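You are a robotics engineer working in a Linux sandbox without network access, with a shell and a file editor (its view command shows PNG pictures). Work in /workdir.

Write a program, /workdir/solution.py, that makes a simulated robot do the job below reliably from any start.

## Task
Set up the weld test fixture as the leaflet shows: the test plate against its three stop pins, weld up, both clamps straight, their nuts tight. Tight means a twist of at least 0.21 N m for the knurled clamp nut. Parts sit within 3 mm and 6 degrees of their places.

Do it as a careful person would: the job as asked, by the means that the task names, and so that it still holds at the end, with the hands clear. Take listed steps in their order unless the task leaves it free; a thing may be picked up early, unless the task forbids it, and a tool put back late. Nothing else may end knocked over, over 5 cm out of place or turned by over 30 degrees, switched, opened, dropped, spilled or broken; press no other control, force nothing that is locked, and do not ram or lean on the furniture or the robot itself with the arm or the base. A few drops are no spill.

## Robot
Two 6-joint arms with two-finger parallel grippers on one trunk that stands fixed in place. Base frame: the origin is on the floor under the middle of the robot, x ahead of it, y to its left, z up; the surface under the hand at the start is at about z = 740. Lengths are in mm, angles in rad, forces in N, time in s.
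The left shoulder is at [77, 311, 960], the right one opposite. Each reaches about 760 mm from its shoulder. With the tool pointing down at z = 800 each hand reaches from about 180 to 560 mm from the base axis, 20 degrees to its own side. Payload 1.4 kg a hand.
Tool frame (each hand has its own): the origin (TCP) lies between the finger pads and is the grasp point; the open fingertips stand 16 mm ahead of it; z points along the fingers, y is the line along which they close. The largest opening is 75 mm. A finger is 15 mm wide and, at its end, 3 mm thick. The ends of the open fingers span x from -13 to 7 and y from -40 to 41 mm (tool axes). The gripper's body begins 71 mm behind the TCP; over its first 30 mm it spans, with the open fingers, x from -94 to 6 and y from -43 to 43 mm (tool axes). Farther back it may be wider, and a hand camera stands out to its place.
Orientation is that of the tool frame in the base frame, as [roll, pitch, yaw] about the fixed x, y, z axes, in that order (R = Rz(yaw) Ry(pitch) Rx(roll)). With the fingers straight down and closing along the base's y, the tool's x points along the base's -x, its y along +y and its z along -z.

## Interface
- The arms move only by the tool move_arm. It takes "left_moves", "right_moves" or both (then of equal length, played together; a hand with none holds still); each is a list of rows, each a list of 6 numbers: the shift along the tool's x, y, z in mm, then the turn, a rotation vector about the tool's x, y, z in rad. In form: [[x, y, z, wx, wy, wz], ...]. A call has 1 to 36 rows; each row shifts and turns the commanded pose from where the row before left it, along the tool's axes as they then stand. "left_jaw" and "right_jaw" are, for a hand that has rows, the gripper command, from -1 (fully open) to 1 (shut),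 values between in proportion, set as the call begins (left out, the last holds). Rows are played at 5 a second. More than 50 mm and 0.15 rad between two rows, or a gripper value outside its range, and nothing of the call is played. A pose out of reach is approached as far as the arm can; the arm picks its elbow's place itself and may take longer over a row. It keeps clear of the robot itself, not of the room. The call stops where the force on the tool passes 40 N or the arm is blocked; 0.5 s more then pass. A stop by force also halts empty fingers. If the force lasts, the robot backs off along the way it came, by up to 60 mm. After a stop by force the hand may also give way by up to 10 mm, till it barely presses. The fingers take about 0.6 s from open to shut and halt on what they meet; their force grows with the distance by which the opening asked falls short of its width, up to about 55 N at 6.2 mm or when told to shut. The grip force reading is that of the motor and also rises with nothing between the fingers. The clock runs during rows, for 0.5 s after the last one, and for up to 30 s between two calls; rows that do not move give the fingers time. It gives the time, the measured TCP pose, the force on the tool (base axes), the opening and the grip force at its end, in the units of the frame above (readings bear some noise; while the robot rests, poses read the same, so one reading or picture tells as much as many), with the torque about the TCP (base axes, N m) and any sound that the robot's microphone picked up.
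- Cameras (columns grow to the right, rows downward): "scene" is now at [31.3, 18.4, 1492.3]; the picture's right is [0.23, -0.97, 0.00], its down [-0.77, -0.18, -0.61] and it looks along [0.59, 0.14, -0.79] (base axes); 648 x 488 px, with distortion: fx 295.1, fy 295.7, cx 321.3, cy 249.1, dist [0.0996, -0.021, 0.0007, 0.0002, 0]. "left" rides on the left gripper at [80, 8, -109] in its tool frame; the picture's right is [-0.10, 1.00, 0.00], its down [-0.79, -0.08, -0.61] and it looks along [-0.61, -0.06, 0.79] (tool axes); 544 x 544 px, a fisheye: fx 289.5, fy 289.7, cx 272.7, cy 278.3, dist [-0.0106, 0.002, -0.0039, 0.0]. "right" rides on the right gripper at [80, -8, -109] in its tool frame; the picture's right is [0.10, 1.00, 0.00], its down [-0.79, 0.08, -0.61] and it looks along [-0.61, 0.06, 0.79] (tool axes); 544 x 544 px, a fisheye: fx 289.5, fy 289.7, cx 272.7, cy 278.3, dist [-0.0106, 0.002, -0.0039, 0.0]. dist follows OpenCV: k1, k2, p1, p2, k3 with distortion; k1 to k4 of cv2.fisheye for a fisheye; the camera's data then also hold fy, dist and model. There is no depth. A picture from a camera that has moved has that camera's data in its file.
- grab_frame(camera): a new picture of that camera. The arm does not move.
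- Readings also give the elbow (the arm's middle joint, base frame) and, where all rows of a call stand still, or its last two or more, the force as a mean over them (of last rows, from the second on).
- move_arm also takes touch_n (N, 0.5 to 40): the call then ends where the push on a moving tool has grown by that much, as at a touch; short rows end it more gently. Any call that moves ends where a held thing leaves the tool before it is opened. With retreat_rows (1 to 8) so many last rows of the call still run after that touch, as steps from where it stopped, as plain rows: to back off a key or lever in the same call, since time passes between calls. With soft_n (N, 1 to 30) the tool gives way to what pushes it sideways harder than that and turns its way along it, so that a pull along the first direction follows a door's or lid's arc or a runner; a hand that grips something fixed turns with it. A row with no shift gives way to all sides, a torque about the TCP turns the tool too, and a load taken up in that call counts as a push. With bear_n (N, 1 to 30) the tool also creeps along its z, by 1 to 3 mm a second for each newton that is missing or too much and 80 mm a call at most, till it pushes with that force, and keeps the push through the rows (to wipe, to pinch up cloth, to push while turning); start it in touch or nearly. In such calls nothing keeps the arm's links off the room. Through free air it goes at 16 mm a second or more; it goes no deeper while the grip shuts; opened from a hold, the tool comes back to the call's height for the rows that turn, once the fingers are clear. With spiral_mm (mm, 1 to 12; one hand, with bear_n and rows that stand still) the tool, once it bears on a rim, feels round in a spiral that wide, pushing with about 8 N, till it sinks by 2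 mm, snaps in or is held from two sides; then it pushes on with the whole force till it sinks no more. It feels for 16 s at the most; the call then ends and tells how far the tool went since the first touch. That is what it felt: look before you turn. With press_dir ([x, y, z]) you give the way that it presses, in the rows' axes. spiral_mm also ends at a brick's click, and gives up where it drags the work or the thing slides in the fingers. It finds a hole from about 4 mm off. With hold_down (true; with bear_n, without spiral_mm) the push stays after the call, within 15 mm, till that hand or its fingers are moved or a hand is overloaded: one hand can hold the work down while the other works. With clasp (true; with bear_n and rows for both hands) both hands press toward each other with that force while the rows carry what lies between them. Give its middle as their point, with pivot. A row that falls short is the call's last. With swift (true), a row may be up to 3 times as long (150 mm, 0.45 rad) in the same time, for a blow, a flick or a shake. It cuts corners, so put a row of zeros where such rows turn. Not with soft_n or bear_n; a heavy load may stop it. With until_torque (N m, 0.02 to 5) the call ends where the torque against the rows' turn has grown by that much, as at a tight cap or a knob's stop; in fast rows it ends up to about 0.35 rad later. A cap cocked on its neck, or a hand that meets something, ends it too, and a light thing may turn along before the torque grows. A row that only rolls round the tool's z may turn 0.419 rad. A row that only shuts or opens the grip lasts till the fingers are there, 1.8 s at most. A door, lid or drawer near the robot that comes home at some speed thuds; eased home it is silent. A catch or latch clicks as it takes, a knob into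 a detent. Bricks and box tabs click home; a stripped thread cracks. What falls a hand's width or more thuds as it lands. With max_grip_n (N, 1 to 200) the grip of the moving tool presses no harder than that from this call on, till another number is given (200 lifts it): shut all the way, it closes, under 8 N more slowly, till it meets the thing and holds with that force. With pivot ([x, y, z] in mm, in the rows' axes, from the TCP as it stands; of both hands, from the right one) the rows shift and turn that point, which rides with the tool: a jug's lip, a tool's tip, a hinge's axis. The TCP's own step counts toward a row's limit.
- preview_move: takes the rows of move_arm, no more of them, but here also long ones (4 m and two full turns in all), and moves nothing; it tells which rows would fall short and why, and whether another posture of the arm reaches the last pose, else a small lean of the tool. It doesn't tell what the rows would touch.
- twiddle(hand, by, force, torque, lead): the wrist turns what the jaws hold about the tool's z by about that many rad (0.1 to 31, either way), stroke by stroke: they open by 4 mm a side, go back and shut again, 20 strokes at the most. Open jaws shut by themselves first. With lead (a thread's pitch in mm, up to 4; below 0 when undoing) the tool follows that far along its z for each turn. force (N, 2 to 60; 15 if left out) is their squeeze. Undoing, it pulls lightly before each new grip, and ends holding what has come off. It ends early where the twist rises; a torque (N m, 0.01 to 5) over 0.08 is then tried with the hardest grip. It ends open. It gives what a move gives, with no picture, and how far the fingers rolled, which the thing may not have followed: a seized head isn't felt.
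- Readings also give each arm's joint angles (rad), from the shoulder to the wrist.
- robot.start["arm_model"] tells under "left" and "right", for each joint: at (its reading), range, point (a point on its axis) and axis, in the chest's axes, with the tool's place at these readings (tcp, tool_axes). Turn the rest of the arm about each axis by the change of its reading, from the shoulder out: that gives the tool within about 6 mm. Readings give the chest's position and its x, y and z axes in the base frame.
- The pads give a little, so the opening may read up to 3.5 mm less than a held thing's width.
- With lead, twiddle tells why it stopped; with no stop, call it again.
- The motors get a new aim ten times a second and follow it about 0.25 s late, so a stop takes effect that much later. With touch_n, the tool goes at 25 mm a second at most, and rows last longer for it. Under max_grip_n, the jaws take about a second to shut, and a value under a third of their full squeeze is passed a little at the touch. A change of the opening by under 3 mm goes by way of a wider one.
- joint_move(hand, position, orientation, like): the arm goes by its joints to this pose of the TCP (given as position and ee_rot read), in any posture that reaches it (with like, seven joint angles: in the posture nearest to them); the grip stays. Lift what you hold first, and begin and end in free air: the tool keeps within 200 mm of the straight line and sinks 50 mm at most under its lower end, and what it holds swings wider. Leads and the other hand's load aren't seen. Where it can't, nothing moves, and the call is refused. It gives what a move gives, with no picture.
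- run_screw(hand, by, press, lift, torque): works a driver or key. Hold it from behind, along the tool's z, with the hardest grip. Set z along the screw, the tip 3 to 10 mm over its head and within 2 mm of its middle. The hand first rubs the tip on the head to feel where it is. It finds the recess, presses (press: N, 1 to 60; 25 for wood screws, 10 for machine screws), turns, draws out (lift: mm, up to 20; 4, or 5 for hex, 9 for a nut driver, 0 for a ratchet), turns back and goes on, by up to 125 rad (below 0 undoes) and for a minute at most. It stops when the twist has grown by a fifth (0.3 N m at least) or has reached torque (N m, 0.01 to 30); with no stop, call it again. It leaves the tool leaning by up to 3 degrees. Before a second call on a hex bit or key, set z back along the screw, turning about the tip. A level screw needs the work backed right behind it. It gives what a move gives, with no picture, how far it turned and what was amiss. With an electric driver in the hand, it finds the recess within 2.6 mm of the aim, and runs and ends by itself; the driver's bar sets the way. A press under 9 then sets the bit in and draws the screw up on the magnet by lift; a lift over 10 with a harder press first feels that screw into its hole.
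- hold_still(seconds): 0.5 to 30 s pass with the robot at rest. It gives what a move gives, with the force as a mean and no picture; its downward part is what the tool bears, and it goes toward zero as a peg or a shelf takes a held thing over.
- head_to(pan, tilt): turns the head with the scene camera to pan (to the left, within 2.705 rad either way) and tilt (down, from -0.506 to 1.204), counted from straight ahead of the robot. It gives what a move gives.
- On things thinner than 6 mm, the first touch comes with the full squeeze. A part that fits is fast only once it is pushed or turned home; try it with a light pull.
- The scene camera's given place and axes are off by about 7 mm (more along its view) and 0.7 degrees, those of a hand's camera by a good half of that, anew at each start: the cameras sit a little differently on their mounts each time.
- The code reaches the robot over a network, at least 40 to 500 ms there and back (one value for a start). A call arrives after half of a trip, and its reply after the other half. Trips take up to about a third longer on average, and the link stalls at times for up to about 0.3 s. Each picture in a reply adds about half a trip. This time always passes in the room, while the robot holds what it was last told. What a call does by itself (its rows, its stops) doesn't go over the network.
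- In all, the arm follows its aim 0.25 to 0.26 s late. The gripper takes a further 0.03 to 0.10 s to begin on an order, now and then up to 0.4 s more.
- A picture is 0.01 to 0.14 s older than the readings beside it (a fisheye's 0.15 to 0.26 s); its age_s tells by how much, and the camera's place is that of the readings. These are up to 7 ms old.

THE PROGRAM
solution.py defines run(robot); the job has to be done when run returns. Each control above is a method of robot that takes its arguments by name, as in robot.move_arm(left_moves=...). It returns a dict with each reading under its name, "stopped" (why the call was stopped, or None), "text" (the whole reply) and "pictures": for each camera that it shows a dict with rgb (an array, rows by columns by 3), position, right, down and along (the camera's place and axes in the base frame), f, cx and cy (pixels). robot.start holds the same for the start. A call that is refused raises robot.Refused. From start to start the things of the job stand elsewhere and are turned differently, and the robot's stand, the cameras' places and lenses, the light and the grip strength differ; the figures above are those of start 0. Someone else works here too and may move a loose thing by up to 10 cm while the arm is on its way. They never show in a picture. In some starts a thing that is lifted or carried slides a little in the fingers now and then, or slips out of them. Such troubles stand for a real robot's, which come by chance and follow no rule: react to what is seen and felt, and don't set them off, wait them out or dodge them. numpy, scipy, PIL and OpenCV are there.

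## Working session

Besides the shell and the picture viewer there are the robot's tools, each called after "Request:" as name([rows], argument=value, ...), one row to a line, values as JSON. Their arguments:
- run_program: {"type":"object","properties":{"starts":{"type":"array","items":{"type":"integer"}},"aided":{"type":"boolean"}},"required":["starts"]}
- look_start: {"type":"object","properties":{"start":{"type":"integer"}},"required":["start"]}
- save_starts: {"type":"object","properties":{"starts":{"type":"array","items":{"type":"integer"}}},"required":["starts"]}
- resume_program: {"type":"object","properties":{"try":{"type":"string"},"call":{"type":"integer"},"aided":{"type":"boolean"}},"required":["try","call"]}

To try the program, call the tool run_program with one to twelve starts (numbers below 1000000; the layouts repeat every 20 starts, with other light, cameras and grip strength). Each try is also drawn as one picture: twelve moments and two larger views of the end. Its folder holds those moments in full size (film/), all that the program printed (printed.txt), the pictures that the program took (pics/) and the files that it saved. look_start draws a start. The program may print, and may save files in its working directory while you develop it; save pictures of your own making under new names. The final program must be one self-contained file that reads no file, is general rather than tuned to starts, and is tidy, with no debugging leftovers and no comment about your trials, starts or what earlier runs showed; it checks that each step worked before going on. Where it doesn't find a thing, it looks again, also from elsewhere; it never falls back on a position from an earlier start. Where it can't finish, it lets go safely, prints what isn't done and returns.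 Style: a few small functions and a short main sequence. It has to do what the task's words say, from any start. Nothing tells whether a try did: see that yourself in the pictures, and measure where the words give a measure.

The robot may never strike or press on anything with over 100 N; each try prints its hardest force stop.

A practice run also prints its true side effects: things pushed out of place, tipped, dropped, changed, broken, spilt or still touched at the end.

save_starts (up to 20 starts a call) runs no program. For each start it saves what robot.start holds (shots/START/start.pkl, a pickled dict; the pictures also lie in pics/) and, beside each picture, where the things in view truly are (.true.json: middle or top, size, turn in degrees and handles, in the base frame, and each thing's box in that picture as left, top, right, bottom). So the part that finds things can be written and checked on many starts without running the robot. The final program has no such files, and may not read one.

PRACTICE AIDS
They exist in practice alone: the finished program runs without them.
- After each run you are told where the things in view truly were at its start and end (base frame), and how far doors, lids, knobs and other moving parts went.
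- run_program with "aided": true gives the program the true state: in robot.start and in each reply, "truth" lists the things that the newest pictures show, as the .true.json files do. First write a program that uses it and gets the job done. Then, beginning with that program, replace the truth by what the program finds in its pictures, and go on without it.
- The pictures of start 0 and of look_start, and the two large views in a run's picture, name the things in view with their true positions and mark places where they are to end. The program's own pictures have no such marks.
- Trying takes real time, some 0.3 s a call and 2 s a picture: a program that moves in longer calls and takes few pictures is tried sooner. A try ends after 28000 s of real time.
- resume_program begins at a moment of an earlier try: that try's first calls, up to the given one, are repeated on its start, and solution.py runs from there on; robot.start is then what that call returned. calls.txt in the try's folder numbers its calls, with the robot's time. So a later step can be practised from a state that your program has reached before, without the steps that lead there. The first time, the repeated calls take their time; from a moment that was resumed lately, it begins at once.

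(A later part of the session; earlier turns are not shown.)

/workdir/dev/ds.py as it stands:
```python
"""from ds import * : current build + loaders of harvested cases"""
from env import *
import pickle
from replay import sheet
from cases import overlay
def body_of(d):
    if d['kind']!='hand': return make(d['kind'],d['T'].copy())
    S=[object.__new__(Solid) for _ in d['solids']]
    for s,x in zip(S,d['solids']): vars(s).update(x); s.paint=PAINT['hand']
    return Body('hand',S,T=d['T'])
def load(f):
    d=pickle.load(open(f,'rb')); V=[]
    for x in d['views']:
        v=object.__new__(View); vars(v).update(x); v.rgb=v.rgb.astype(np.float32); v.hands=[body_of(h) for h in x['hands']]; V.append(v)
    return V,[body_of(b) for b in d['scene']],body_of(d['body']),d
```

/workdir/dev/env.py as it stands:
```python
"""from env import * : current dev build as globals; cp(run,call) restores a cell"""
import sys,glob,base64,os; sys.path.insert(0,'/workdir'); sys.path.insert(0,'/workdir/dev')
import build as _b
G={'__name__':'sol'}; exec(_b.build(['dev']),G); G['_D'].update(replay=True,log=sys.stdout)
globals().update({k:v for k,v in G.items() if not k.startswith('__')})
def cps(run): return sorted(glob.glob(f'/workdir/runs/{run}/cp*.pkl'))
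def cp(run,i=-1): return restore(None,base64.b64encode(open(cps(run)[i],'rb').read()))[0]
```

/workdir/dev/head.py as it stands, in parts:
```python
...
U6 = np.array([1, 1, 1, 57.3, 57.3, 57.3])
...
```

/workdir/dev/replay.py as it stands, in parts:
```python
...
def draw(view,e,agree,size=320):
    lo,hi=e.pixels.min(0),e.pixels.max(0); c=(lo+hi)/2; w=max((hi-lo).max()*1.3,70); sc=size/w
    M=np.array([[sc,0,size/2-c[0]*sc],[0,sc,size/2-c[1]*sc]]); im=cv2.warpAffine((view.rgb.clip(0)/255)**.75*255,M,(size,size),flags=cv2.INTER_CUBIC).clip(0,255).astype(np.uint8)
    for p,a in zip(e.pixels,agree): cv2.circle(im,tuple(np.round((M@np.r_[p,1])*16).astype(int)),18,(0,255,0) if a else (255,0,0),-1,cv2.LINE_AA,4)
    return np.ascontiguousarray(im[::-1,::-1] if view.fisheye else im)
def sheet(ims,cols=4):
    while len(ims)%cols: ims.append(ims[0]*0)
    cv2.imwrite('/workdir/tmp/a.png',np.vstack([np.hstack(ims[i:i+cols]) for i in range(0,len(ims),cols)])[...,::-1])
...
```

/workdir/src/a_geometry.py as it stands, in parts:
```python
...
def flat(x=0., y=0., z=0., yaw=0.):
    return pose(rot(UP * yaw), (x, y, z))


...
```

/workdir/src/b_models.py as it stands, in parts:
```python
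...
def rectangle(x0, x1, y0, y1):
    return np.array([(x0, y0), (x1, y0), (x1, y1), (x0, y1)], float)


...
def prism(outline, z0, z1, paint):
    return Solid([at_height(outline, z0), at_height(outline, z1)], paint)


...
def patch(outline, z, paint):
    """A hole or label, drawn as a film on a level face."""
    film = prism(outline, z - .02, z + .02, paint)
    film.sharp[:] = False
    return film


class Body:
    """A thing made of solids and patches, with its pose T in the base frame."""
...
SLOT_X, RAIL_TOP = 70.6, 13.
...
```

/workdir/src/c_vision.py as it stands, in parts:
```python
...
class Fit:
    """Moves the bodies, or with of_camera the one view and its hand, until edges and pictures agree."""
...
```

View /workdir/tmp/a.png

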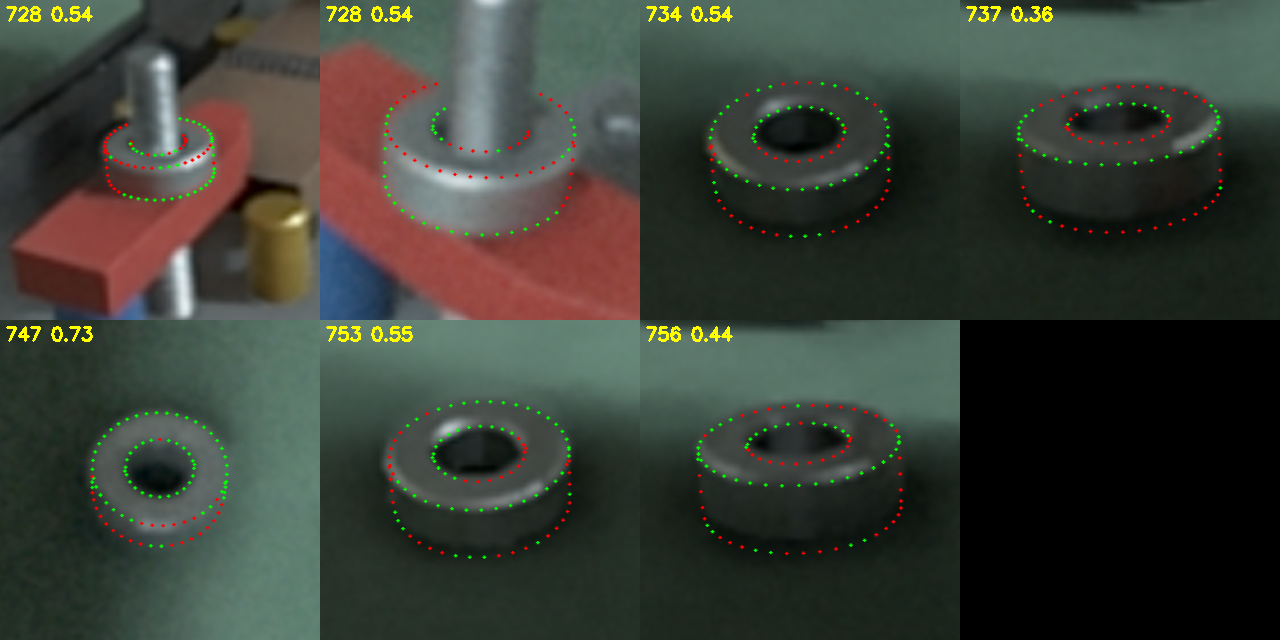

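```bash
cd /workdir && cat tmp/h1.txt tmp/h2.txt | grep 021; grep -n "def draw" -A16 dev/replay.py; cat > tmp/s2.py <<'E'
import sys; sys.path.insert(0,'dev')
from ds import *
from replay import draw
G['note']=lambda *a:None
ims=[]
for r in ('98','88','94','87'):
    f=sorted(glob.glob(f'tmp/ds/shield_021_start{r}*'))[-1]
    V,S,b,d=load(f); fx=next(s for s in S if s.kind=='fixture'); b.T=fx.T@flat(SLOT_X,0,0,np.pi/2)
    fit=Fit(V,[b],S,np.array([1,.01,.01,.02,0,0]),frame=b.T@flat(z=6)); k=0
    print(r,fit.share,fit.count,fit.change*U6)
    for e in fit.sets:
        ims.append(draw(e.view,e,fit.agree[k:k+len(e.pixels)],size=480) if 'size' in draw.__code__.co_varnames else draw(e.view,e,fit.agree[k:k+len(e.pixels)])); k+=len(e.pixels)
sheet(ims,4)
E
export OMP_NUM_THREADS=1 OPENBLAS_NUM_THREADS=1; rm -f tmp/a.png; python3 tmp/s2.py
```

```text
021_start98 18 18
021_start87 12 12
021_start88 11 11
021_start93 36 36
40:def draw(view,e,agree,size=320):
41-    lo,hi=e.pixels.min(0),e.pixels.max(0); c=(lo+hi)/2; w=max((hi-lo).max()*1.3,70); sc=size/w
42-    M=np.array([[sc,0,size/2-c[0]*sc],[0,sc,size/2-c[1]*sc]]); im=cv2.warpAffine((view.rgb.clip(0)/255)**.75*255,M,(size,size),flags=cv2.INTER_CUBIC).clip(0,255).astype(np.uint8)
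43-    for p,a in zip(e.pixels,agree): cv2.circle(im,tuple(np.round((M@np.r_[p,1])*16).astype(int)),18,(0,255,0) if a else (255,0,0),-1,cv2.LINE_AA,4)
44-    return np.ascontiguousarray(im[::-1,::-1] if view.fisheye else im)
45-def sheet(ims,cols=4):
46-    while len(ims)%cols: ims.append(ims[0]*0)
47-    cv2.imwrite('/workdir/tmp/a.png',np.vstack([np.hstack(ims[i:i+cols]) for i in range(0,len(ims),cols)])[...,::-1])
48-if __name__=='__main__':
49-    a=sys.argv[2:]; lo,hi=int(a[0]),int(a[1]); ims=[]
50-    def hook(g):
51-        def fitted(fit,views,bodies,cam):
52-            if g['_D']['n']>=lo and (cam==('cam' in a) or 'all' in a) and hasattr(fit,'sets'):
53-                k=0
54-                for e in fit.sets:
55-                    if len(e.pixels): im=draw(e.view,e,fit.agree[k:k+len(e.pixels)]); cv2.putText(im,'%d %.2f'%(g['_D']['n'],fit.share),(5,20),0,.6,(255,255,0),2); ims.append(im)
56-                    k+=len(e.pixels)
98 0.6703260730106183 65.87266790915646 [ 2.2 -0.  -0.  -3.4  0.  -0. ]
88 0.7112529407836762 76.34635616528895 [ 0.6  0.  -0.   0.6 -0.   0. ]
94 0.7069940449326075 76.11381858760136 [-0.7  0.  -0.  -4.8 -0.   0. ]
87 0.6661481440681973 73.95033301645664 [-0.3  0.  -0.   1.5  0.   0. ]
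```

View /workdir/tmp/a.png

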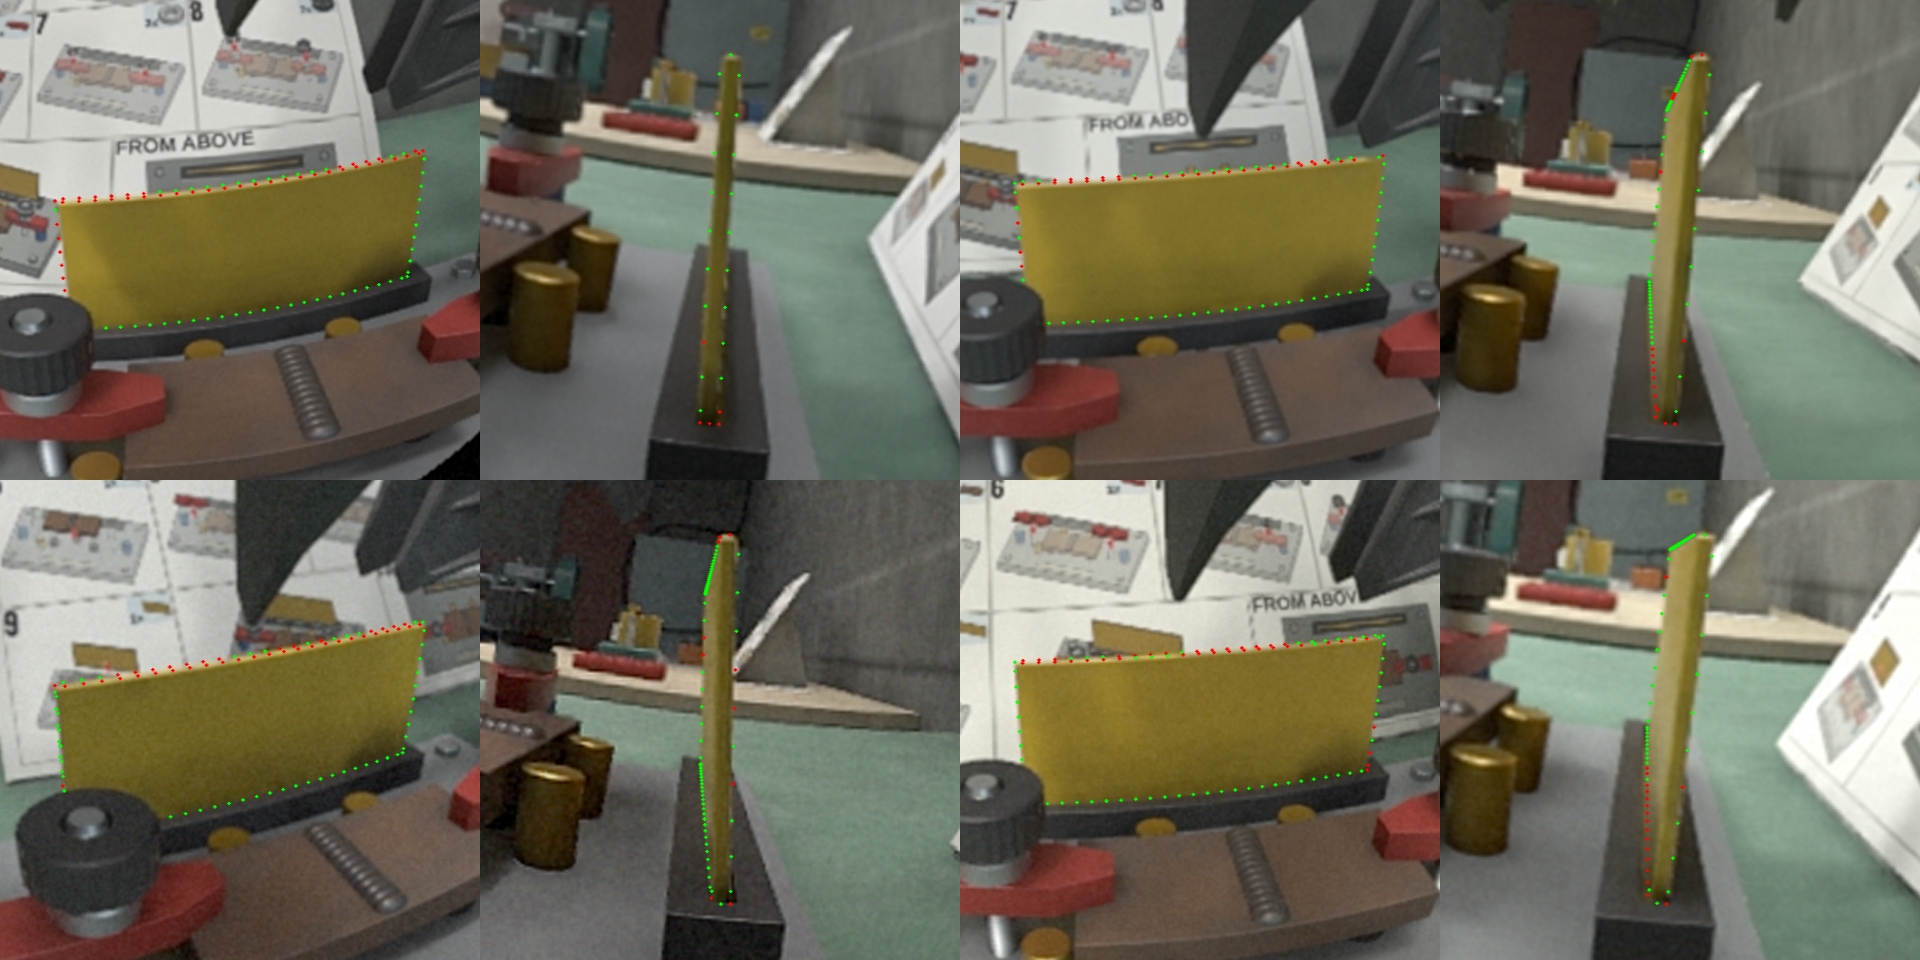

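```bash
cd /workdir && sleep 200; cat tmp/h1.txt tmp/h2.txt | grep 021; cat > tmp/s3.py <<'E'
import sys; sys.path.insert(0,'dev')
from ds import *
G['note']=lambda *a:None
def model(h,z=RAIL_TOP+.3,w=1.5,l=75): return Body('shield',[prism(rectangle(-l, l, -w, w), 0, h, "yellow")], [patch(rectangle(-l, l, -w, w), z, "yellow")])
M={'75':model(75),'74.3':model(74.3),'73.6':model(73.6),'73':model(73),'72.4':model(72.4),'73.6z':model(73.6,14),'73.6w':model(73.6,w=1.3),'73.6l':model(73.6,l=74.6)}
res={k:[] for k in M}
for f in sorted(glob.glob('tmp/ds/shield_02[01]*')):
    if '93_' in f: continue
    V,S,b,d=load(f); fx=next(s for s in S if s.kind=='fixture')
    if d['opening']<18: continue
    out=''
    for k,b in M.items():
        b.T=fx.T@flat(SLOT_X,0,0,np.pi/2)
        fit=Fit(V,[b],S,np.array([1,.2,.01,.05,0,0]),frame=b.T@flat(z=6)); res[k].append((fit.share,fit.count))
        if k in('75','73.6'): out+=' | %.2f %.1f %.1f %.1f'%(fit.share,*(fit.change*U6)[[0,1,3]])
    print(f[14:-4],out,flush=True)
for k in M: print(k,np.mean(res[k],0).round(3).tolist())
E
export OMP_NUM_THREADS=1 OPENBLAS_NUM_THREADS=1; python3 tmp/s3.py
```

```text
021_start98 18 18
021_start87 12 12
021_start88 11 11
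021_start90 12 12
021_start91 7 7
021_start92 17 17
021_start93 36 36
021_start94 13 13
021_start95 6 6
021_start97 16 16
021_start99 7 7
020_start60_0948  | 0.78 -0.5 -0.2 -5.0 | 0.84 -0.9 -0.3 -5.3
020_start60_0967  | 0.73 -0.5 0.1 0.1 | 0.87 -0.6 0.2 0.2
020_start61_0918  | 0.81 -0.3 -0.1 -5.8 | 0.74 -0.4 0.0 -4.6
020_start61_0941  | 0.79 -0.4 0.3 0.0 | 0.77 -0.4 0.5 1.5
020_start63_0860  | 0.61 0.6 -0.3 -5.1 | 0.62 0.5 -0.1 -4.6
020_start63_0880  | 0.63 0.5 -0.3 -4.3 | 0.69 0.6 -0.2 -3.4
020_start63_0893  | 0.51 0.1 0.0 -3.2 | 0.63 0.5 0.1 1.4
020_start64_0853  | 0.55 -0.7 -0.2 -6.8 | 0.60 -0.7 0.1 -5.4
020_start64_0869  | 0.47 -0.9 0.2 -1.0 | 0.51 -0.8 0.2 0.1
020_start65_1080  | 0.64 2.6 0.6 1.2 | 0.56 2.1 0.2 1.5
020_start66_0904  | 0.67 0.4 0.1 0.1 | 0.67 0.1 0.1 0.5
020_start67_0965  | 0.54 -0.2 -0.1 -5.1 | 0.61 -0.2 -0.0 -4.9
020_start67_0985  | 0.54 -0.1 -0.1 -6.0 | 0.55 -0.0 -0.0 -5.2
020_start69_0950  | 0.79 0.2 -0.2 -5.5 | 0.76 0.3 -0.3 -5.8
020_start69_0966  | 0.78 0.4 -0.1 -5.4 | 0.73 -0.7 -0.3 -6.5
020_start69_0985  | 0.70 0.3 0.1 0.4 | 0.79 0.2 0.0 0.2
020_start76_0960  | 0.60 -0.2 -0.1 -4.2 | 0.72 -0.5 0.2 0.6
020_start78_0903  | 0.78 -0.2 0.1 0.3 | 0.76 -0.5 0.2 1.0
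020_start79_0910  | 0.64 0.6 0.0 -6.1 | 0.69 0.6 0.1 -5.7
020_start79_0925  | 0.55 0.3 -0.0 -5.3 | 0.74 0.3 0.0 -5.1
020_start79_0943  | 0.62 0.8 0.4 -0.6 | 0.64 0.8 0.4 -0.5
021_start87_0832  | 0.73 -0.4 -0.1 -5.5 | 0.71 -0.4 -0.2 -5.5
021_start87_0860  | 0.61 -0.8 0.0 -3.1 | 0.80 -0.3 0.3 1.8
021_start88_0900  | 0.72 0.6 0.3 0.9 | 0.69 0.9 0.3 0.5
021_start90_1141  | 0.50 -0.1 0.1 0.8 | 0.49 -0.4 0.2 1.6
021_start91_0843  | 0.74 -0.1 -0.1 -5.4 | 0.65 -0.2 -0.2 -5.4
021_start91_0857  | 0.71 -0.1 0.1 1.5 | 0.79 -0.2 0.2 1.6
021_start92_0920  | 0.79 1.0 -0.1 -5.8 | 0.79 0.5 0.0 -4.8
021_start92_0961  | 0.83 1.1 -0.1 -5.2 | 0.77 0.4 -0.0 -3.9
021_start92_0974  | 0.77 1.1 0.2 2.3 | 0.67 1.1 0.5 2.9
021_start94_0937  | 0.70 -0.6 -0.1 -5.4 | 0.69 -0.5 -0.2 -6.7
021_start94_0975  | 0.59 -0.3 0.0 -4.6 | 0.71 -0.6 0.1 -0.1
021_start95_0893  | 0.71 0.4 -0.0 0.2 | 0.76 0.3 -0.0 0.4
021_start97_1184  | 0.54 -1.3 -0.3 -9.9 | 0.59 0.8 -0.2 -7.6
021_start97_1212  | 0.58 0.3 -0.0 -6.0 | 0.68 0.0 0.2 -5.0
021_start97_1239  | 0.56 -1.2 0.2 -3.7 | 0.65 -0.4 -0.1 1.4
021_start98_0918  | 0.53 0.4 0.1 -2.8 | 0.62 0.8 0.2 2.4
021_start98_0941  | 0.59 0.6 0.2 -1.5 | 0.69 2.1 0.1 3.7
021_start98_0972  | 0.64 1.0 -0.1 -3.5 | 0.63 0.8 -0.3 -5.4
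021_start99_0893  | 0.68 -0.2 0.1 2.5 | 0.78 -0.1 0.2 2.6
75 [0.657, 71.746]
74.3 [0.703, 76.961]
73.6 [0.691, 76.099]
73 [0.7, 76.659]
72.4 [0.693, 75.762]
73.6z [0.608, 66.017]
73.6w [0.702, 80.875]
73.6l [0.702, 77.413]
```

```bash
cd /workdir && cp -r src old/src_021 && wc -l src/*.py && cat src/a_geometry.py src/d_arm.py
```

```text
   102 src/a_geometry.py
   187 src/b_models.py
   162 src/c_vision.py
   255 src/d_arm.py
   132 src/e_finding.py
   157 src/f_cell.py
   111 src/g_survey.py
   141 src/h_planning.py
   203 src/i_handling.py
    78 src/ii_dislodging.py
   133 src/j_steps.py
   195 src/jj_shield.py
   125 src/k_main.py
  1981 total
"""Sets up the weld test fixture in the leaflet's order, guided by the hand cameras."""
import contextlib
import itertools

import cv2
import numpy as np
from scipy.ndimage import gaussian_filter1d, maximum_filter1d
from scipy.spatial.transform import Rotation

DEG = np.pi / 180
UP = np.array([0., 0., 1.])


class Trouble(Exception):
    """A step did not work."""


class Lost(Trouble):
    """A part is not where it was thought to be."""

    def __init__(self, part):
        super().__init__(f"the {part.kind} is not where it was")


# ---------------------------------------------------------------- rigid poses

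def pose(R=np.eye(3), p=(0, 0, 0)):
    T = np.zeros(np.broadcast_shapes(np.shape(R)[:-2], np.shape(p)[:-1]) + (4, 4))
    T[..., :3, :3], T[..., :3, 3], T[..., 3, 3] = R, p, 1
    return T


def inv(T):
    return pose(T[:3, :3].T, -T[:3, :3].T @ T[:3, 3])


def apply(T, points):
    return np.asarray(points, float) @ T[:3, :3].T + T[:3, 3]


def rot(vector):
    return cv2.Rodrigues(np.asarray(vector, float))[0]


def rotvec(R):
    return Rotation.from_matrix(R).as_rotvec()


def norm(v):
    return np.linalg.norm(v, axis=-1)


def unit(v):
    return v / (norm(v)[..., None] + 1e-12)


def best_of(candidates):
    """The candidate whose first entry is the greatest."""
    return max(candidates, key=lambda candidate: candidate[0])


def wrap(angle, period=2 * np.pi):
    return (angle + period / 2) % period - period / 2


def flat(x=0., y=0., z=0., yaw=0.):
    return pose(rot(UP * yaw), (x, y, z))


def yaw_of(T):
    return np.arctan2(T[1, 0], T[0, 0])


def plumb(T):
    return flat(*T[:3, 3], yaw_of(T))


def shifted(T, shift):
    return pose(T[..., :3, :3], T[..., :3, 3] + shift)


def turned(T, turn, about):
    R = rot(turn)
    return pose(R, about - R @ about) @ T


def nudged(T, twist):
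    """T shifted and turned along its own axes."""
    return T @ pose(rot(twist[3:]), twist[:3])


def twist_between(A, B):
    D = inv(A) @ B
    return np.r_[D[:3, 3], rotvec(D[:3, :3])]


def aimed(point, heading, tilt):
    """Tool poses with level jaws whose fingers lean from straight down toward the heading."""
    angles = np.stack(np.broadcast_arrays(heading, np.pi - tilt), -1)
    return pose(Rotation.from_euler("ZY", angles.reshape(-1, 2)).as_matrix().reshape(angles.shape[:-1] + (3, 3)), point)


# ---------------------------------------------------------------- arm kinematics

JOINT_RANGE = np.array([(-2.58, 3.02), (-1.53, 2.05), (.24, 3.05), (-1.53, 1.53), (.04, 3.10), (-2.05, 2.05)])
UPPER_ARM, FOREARM, ELBOW_STRAIGHT, WRIST_LINK = 264., 252.2, .2402, 74.
WRIST_TO_TOOL = np.array([44., 0., 166.4])
FLIP = np.diag([-1., 1, -1])


def forward(q, sign):
    """Tool poses, and the places of elbow, wrist pitch joint, wrist and wrist motor, for joint angles."""
    q = np.moveaxis(np.asarray(q), -1, 0)
    out = np.stack([np.cos(q[0]), -sign * np.sin(q[0]), 0 * q[0]], -1)
    pitch = q[1] + q[2] + q[3]

    def link(length, angle):
        return length * (np.sin(angle)[..., None] * out + np.cos(angle)[..., None] * UP)

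    elbow = (60, 300 * sign, 960) + 20 * out + link(UPPER_ARM, q[1])
    knuckle = elbow + link(FOREARM, q[1] + q[2] - ELBOW_STRAIGHT)
    wrist = knuckle + link(WRIST_LINK, pitch)
    R = (Rotation.from_euler("ZYX", np.stack([-sign * q[0], pitch - np.pi, sign * (q[4] - np.pi / 2)], -1))
         * Rotation.from_rotvec(sign * q[5][..., None] * UP)).as_matrix() @ FLIP
    return pose(R, wrist + R @ WRIST_TO_TOOL), (elbow, knuckle, wrist, wrist + link(75, pitch - np.pi / 2))


def inverse(T, sign, offsets=0.):
    """Joint angles for tool poses, and how far (rad) they stay from limits and full stretch."""
    R = T[..., :3, :3]
    wrist = T[..., :3, 3] - R @ WRIST_TO_TOOL - (60, 300 * sign, 960)
    heading = np.arctan2(wrist[..., 1], wrist[..., 0])
    rest = (Rotation.from_rotvec(-heading[..., None] * UP) * Rotation.from_matrix(R @ FLIP)).as_matrix()
    pitch = np.arctan2(rest[..., 0, 2], rest[..., 2, 2]) + np.pi
    swing, roll = -np.arcsin(rest[..., 1, 2].clip(-1, 1)), np.arctan2(rest[..., 1, 0], rest[..., 1, 1])
    x, z = norm(wrist[..., :2]) - 20 - WRIST_LINK * np.sin(pitch), wrist[..., 2] - WRIST_LINK * np.cos(pitch)
    cosine = (x * x + z * z - UPPER_ARM ** 2 - FOREARM ** 2) / (2 * UPPER_ARM * FOREARM)
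    bend = np.arccos(cosine.clip(-1, 1))
    lift = np.arctan2(x, z) - np.arctan2(FOREARM * np.sin(bend), UPPER_ARM + FOREARM * np.cos(bend))
    elbow = bend + ELBOW_STRAIGHT
    q = np.stack([-sign * heading, lift, elbow, pitch - lift - elbow, sign * swing + np.pi / 2, sign * roll], -1) - offsets
    spare = np.minimum(q - JOINT_RANGE[:, 0], JOINT_RANGE[:, 1] - q) - (.1, .1, .3, .08, .15, .08)
    return q, spare.min(-1) - np.maximum(cosine - 1, 0) * 10


class Calibration:
    """Kalman filter for how the true tool pose differs from the one that the motors report.

    Its state holds joint offsets, shift and lean of the arm's base, sag under weight, a tool offset, a drift that
    fades as the arm moves, and for the first joint, which no weight preloads, the backlash and where it stands in it.
    """
    OFFSET, SHIFT, LEAN, SAG, TOOL, DRIFT = (slice(*ends) for ends in itertools.pairwise((0, 6, 9, 11, 16, 22, 28)))
    BACKLASH, SLACK = 28, 29
    DRIFT_SIZE = np.array([.7, .7, .7, .002, .002, .002])

    def __init__(self, sign):
        self.sign, self.state = sign, np.zeros(30)
        self.state[self.SAG], self.state[self.BACKLASH] = (-.003, -.003, -.003, -.008, -.002), .0025
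        self.cov = np.diag(np.r_[.015, .015, .015, .05, .03, .02, 10, 10, 8, .008, .008, .001, .003, .003, .004, .001,
                                 2, 2, 2.5, [.006] * 3, self.DRIFT_SIZE, .0006, .002] ** 2)

    def joint_errors(self, q, state):
        heights = forward(q + np.eye(7, 6, -1) * 1e-3, self.sign)[0][:, 2] @ (-44, 0, -110, 1)
        levers, sag = (heights[1:] - heights[0]) * 10, state[self.SAG]
        errors = state[self.OFFSET] + np.r_[state[self.SLACK], sag[:4] * levers[1:5], 0]
        errors[4] += sag[4] * np.tanh(levers[4] / .05)
        return errors

    def base(self, state):
        """The base's shift is counted so that joint offsets cancel in the middle of the workspace."""
        middle = np.array([.2, .6, 1.4, .9, 1.57, .2])
        read, true = forward([middle, middle + state[self.OFFSET]], self.sign)[0][:, :3, 3]
        return turned(pose(p=state[self.SHIFT] + read - true), np.r_[state[self.LEAN], 0], read)

    def true_pose(self, reading, change=0.):
        state, q = self.state + change, inverse(reading, self.sign)[0]
        T = forward(q + self.joint_errors(q + state[self.OFFSET], state), self.sign)[0]
        return nudged(self.base(state) @ T, state[self.TOOL] + state[self.DRIFT])

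    def joints_for(self, T):
        bare = inv(self.base(self.state)) @ T @ inv(nudged(np.eye(4), self.state[self.TOOL] + self.state[self.DRIFT]))
        return inverse(bare, self.sign, self.state[self.OFFSET])

    def commands_for(self, start, poses):
        """Commands that take up the backlash where the first joint must turn, and else rest in its middle."""
        commands, yaw = [], self.joints_for(start)[0][0]
        for q in self.joints_for(np.array(poses))[0]:
            way = np.sign(q[0] - yaw) * (abs(q[0] - yaw) > .0007)
            yaw, links = q[0] if way else yaw, q + self.state[self.OFFSET]
            motors = links - self.joint_errors(links, self.state)
            motors[0] = q[0] + way * self.state[self.BACKLASH]
            commands.append(forward(motors, self.sign)[0])
        return commands

    def moved(self, distance, yaw_steps):
        keep = np.exp(-.02 - distance / 100)
        change, noise = np.eye(30), np.zeros(30)
        change[self.DRIFT] *= keep
        noise[self.DRIFT] = self.DRIFT_SIZE * np.sqrt(1 - keep ** 2)
        slack, backlash = self.state[[self.SLACK, self.BACKLASH]]
        noise[self.SLACK] = .0004
        for step in yaw_steps:
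            slack -= step
            if abs(slack) > backlash:
                side, noise[self.SLACK] = (.2 * np.sign(step), .002) if abs(step) > .012 else (np.sign(slack), .0005)
                slack, change[self.SLACK] = side * backlash, side * change[self.BACKLASH]
        self.state, self.cov = change @ self.state, change @ self.cov @ change.T + np.diag(noise ** 2)
        self.state[self.SLACK] = slack

    def slopes(self, reading):
        T = self.true_pose(reading)
        return np.stack([twist_between(T, self.true_pose(reading, d)) for d in np.eye(30) * 1e-4], 1) * 1e4

    def spread(self, reading):
        H = self.slopes(reading)
        return np.sqrt(np.diag(H @ self.cov @ H.T))

    def observe(self, reading, seen, information):
        H = self.slopes(reading)
        noise = np.linalg.inv(information + np.diag([1e-3] * 3 + [10] * 3)) + np.diag([.1] * 3 + [.0005] * 3) ** 2
        gain = self.cov @ H.T @ np.linalg.inv(H @ self.cov @ H.T + noise)
        self.state = self.state + gain @ twist_between(self.true_pose(reading), seen)
        self.cov = self.cov - gain @ H @ self.cov


# ---------------------------------------------------------------- one arm

STILL = [0.] * 6


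def rows_between(A, B, step, turn, sign):
    """Rows for move_arm that lead straight from pose A to pose B, slowly where the elbow has much to do."""
    twist, elbow = twist_between(A, B), np.ptp(inverse(np.array([A, B]), sign)[0][:, 2])
    n = int(max(norm(twist[:3]) / step, 220 * elbow / step, norm(twist[3:]) / turn)) + 1
    return [(np.r_[rot(-twist[3:] * i / n) @ twist[:3], twist[3:]] / n).tolist() for i in range(n)]


class Arm:
    """An arm with its gripper and camera. T is the best estimate of the true tool pose."""

    def __init__(self, robot, side):
        self.robot, self.side, self.sign = robot, side, 1 if side == "left" else -1
        self.calibration, self.shoulder = Calibration(self.sign), np.array([60, 300 * self.sign, 960])
        self.held = self.grip = self.least_opening = self.other = None
        self.take(robot.start)
        self.estimate()
        self.command, self.free_moves, self.settled = self.reading, 0, True
        self.given_mount = self.mount = inv(self.reading) @ View(robot.start["pictures"][side]).T

    def take(self, reply):
        self.reading = pose(Rotation.from_euler("xyz", reply[self.side + "_ee_rot"]).as_matrix(),
                            reply[self.side + "_position"])
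        self.force, self.torque = (np.array(reply[self.side + name]) for name in ("_ft_force", "_ft_torque"))
        self.opening, self.stopped = reply[self.side + "_grip_width"], reply["stopped"]

    def estimate(self):
        self.T = self.calibration.true_pose(self.reading)
        if self.held:
            self.held.T = self.T @ self.grip

    def carry(self, view):
        """Sets a view of this hand's camera where the arm now holds it."""
        self.estimate()
        view.T, view.hands = self.T @ self.mount, [self.body(), self.other.body()]
        return view

    def load(self):
        return apply(self.grip, self.held.outline()) if self.held else None

    def play(self, rows, opening=None, **options):
        """Plays rows from the commanded pose on, and keeps track of that pose."""
        if opening is not None:
            options[self.side + "_jaw"] = float(np.clip(1 - opening / 37.5, -1, 1))
        for start in range(0, len(rows), 36):
            batch, before, self.settled = rows[start:start + 36], self.reading, False
            path = list(itertools.accumulate(np.array(batch), nudged, initial=self.command))
            self.take(self.robot.move_arm(**{self.side + "_moves": batch}, **options))
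            self.command = self.reading if self.stopped else path[-1]
            yaws = inverse(np.array([before, *([] if self.stopped else path[1:-1]), self.reading]), self.sign)[0][:, 0]
            self.calibration.moved(sum(norm(row[:3]) + 150 * norm(row[3:]) for row in batch), np.diff(yaws))
            self.estimate()
            if self.stopped:
                self.free_moves = 0
                break
        if self.held and self.opening < self.least_opening:
            part, self.held = self.held, None
            raise Lost(part)

    def move(self, *poses, step=30., turn=.13, wait=0, rest=0, free=True, **options):
        """Goes straight through true tool poses. In free air the reading corrects the remembered command."""
        aims = [self.command] + self.calibration.commands_for(self.T, poses)
        rows = [row for a, b in itertools.pairwise(aims) for row in rows_between(a, b, step, turn, self.sign)]
        self.play([STILL] * wait + rows + [STILL] * rest, **options)
        if free:
            self.free_moves += 1
            miss = twist_between(self.command, self.reading)
            self.command = nudged(self.command, miss * (.7 if norm(miss[:3]) > 7 else 1 / min(self.free_moves + 1, 15)))

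    def follow(self, path):
        """Goes along closely spaced poses, skipping those that a row can span, and slows down at the end."""
        kept = [path[0]]
        for here, ahead in itertools.pairwise(path[1:]):
            twist = twist_between(kept[-1], ahead)
            if norm(twist[:3]) > 25 or norm(twist[3:]) > .11:
                kept.append(here)
        last = twist_between(kept[-1], path[-1])
        self.move(*kept[1:], *(nudged(kept[-1], last * s) for s in (.65, 1)), rest=1)

    def reach(self, T, step=4.):
        """Moves, then aims beyond the pose by as much as the soft joints fall short of it; gives that aim."""
        aim, short = T, np.zeros(3)
        for _ in range(3):
            aim = shifted(aim, np.clip(.8 * short, (-12, -12, -1), 12))
            self.move(aim, step=step, free=False)
            short = (apply(T, PINCH) - apply(self.T, PINCH)) * (1, 1, .6)
            if norm(short) < 1.5 or self.stopped:
                break
        return aim

    def set_jaws(self, opening, rows=3, **options):
        self.play([STILL] * rows, opening, **options)

    def body(self, T=None):
        """The hand and forearm as solids, for hiding things in pictures and for keeping clear of them."""
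        T = self.T if T is None else T
        elbow, knuckle, wrist, motor = (apply(inv(T), p) for p in forward(inverse(T, self.sign)[0], self.sign)[1])
        half = max(self.opening / 2 + 34, 45)
        lens, behind = apply(self.mount, [(0, 0, -.5), (0, 0, -22)])
        return Body("hand", [*fingers(self.opening), prism(rectangle(-94, 8, -half, half), -72, -52, "hand"),
                             prism(rectangle(-94, 6, -45, 45), -101, -72, "hand"),
                             prism(circle(33, -44, 0, 8), -200, -101, "hand"),
                             beam(lens - 2 * self.mount[:3, 2], behind, 11), beam(behind, np.array([-20., 0, -125]), 5),
                             beam(elbow, knuckle, 40), beam(knuckle, wrist, 48),
                             beam(wrist, 1.45 * motor - .45 * wrist, 40)], T=T)

    def spheres(self, tools, opening):
        """Centres (for each tool pose), radii and wanted clearances of spheres that cover the hand and forearm."""
        rows = []
        for z in (14, 9, 4, -2, -9, -17, -26, -36, -46, -56):
            far, inner, outer = (np.interp(-z, [-f[0] for f in FINGER], [f[i] for f in FINGER]) for i in (1, 2, 3))
            r = min((outer - inner) / 2, 6)
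            rows += [(x, side * (opening / 2 + y), z, r) for side in (1, -1)
                     for x in np.linspace(far + r, 6.5 - r, int((6.5 - far) / (5 + r)) + 2)
                     for y in np.linspace(inner + r, outer - r, int((outer - inner) / 12.1) + 1)]
        half = max(opening / 2 + 24, 35)
        rows += [(x, y, -62, 11) for x in np.linspace(-84, -2, 6) for y in np.linspace(-half, half, 8)]
        rows += [(x, y, -86, 16) for x in np.linspace(-79, -9, 4) for y in np.linspace(-30, 30, 4)]
        rows += [(-44, 0, z, 33) for z in (-115, -140, -166)]
        camera = apply(self.mount, list(itertools.product((-5.5, 5.5), (-5.5, 5.5), (-4, -15))))
        rows += [(*c, 5.5) for c in camera] + [(*c, 7) for c in np.linspace(camera.mean(0), (-20, 0, -125), 10)]
        rows = np.array(rows)
        elbow, knuckle, wrist, motor = forward(inverse(tools, self.sign)[0], self.sign)[1]
        links = np.stack([motor, knuckle, (knuckle + wrist) / 2, .75 * knuckle + .25 * elbow, (knuckle + elbow) / 2], 1)
        centres = np.concatenate([rows[:, :3] @ tools[:, :3, :3].transpose(0, 2, 1) + tools[:, None, :3, 3], links], 1)
        return centres, np.r_[rows[:, 3], [48] * 5], np.r_[np.minimum(1 + .08 * (14 - rows[:, 2]), 10), [15] * 5]
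```

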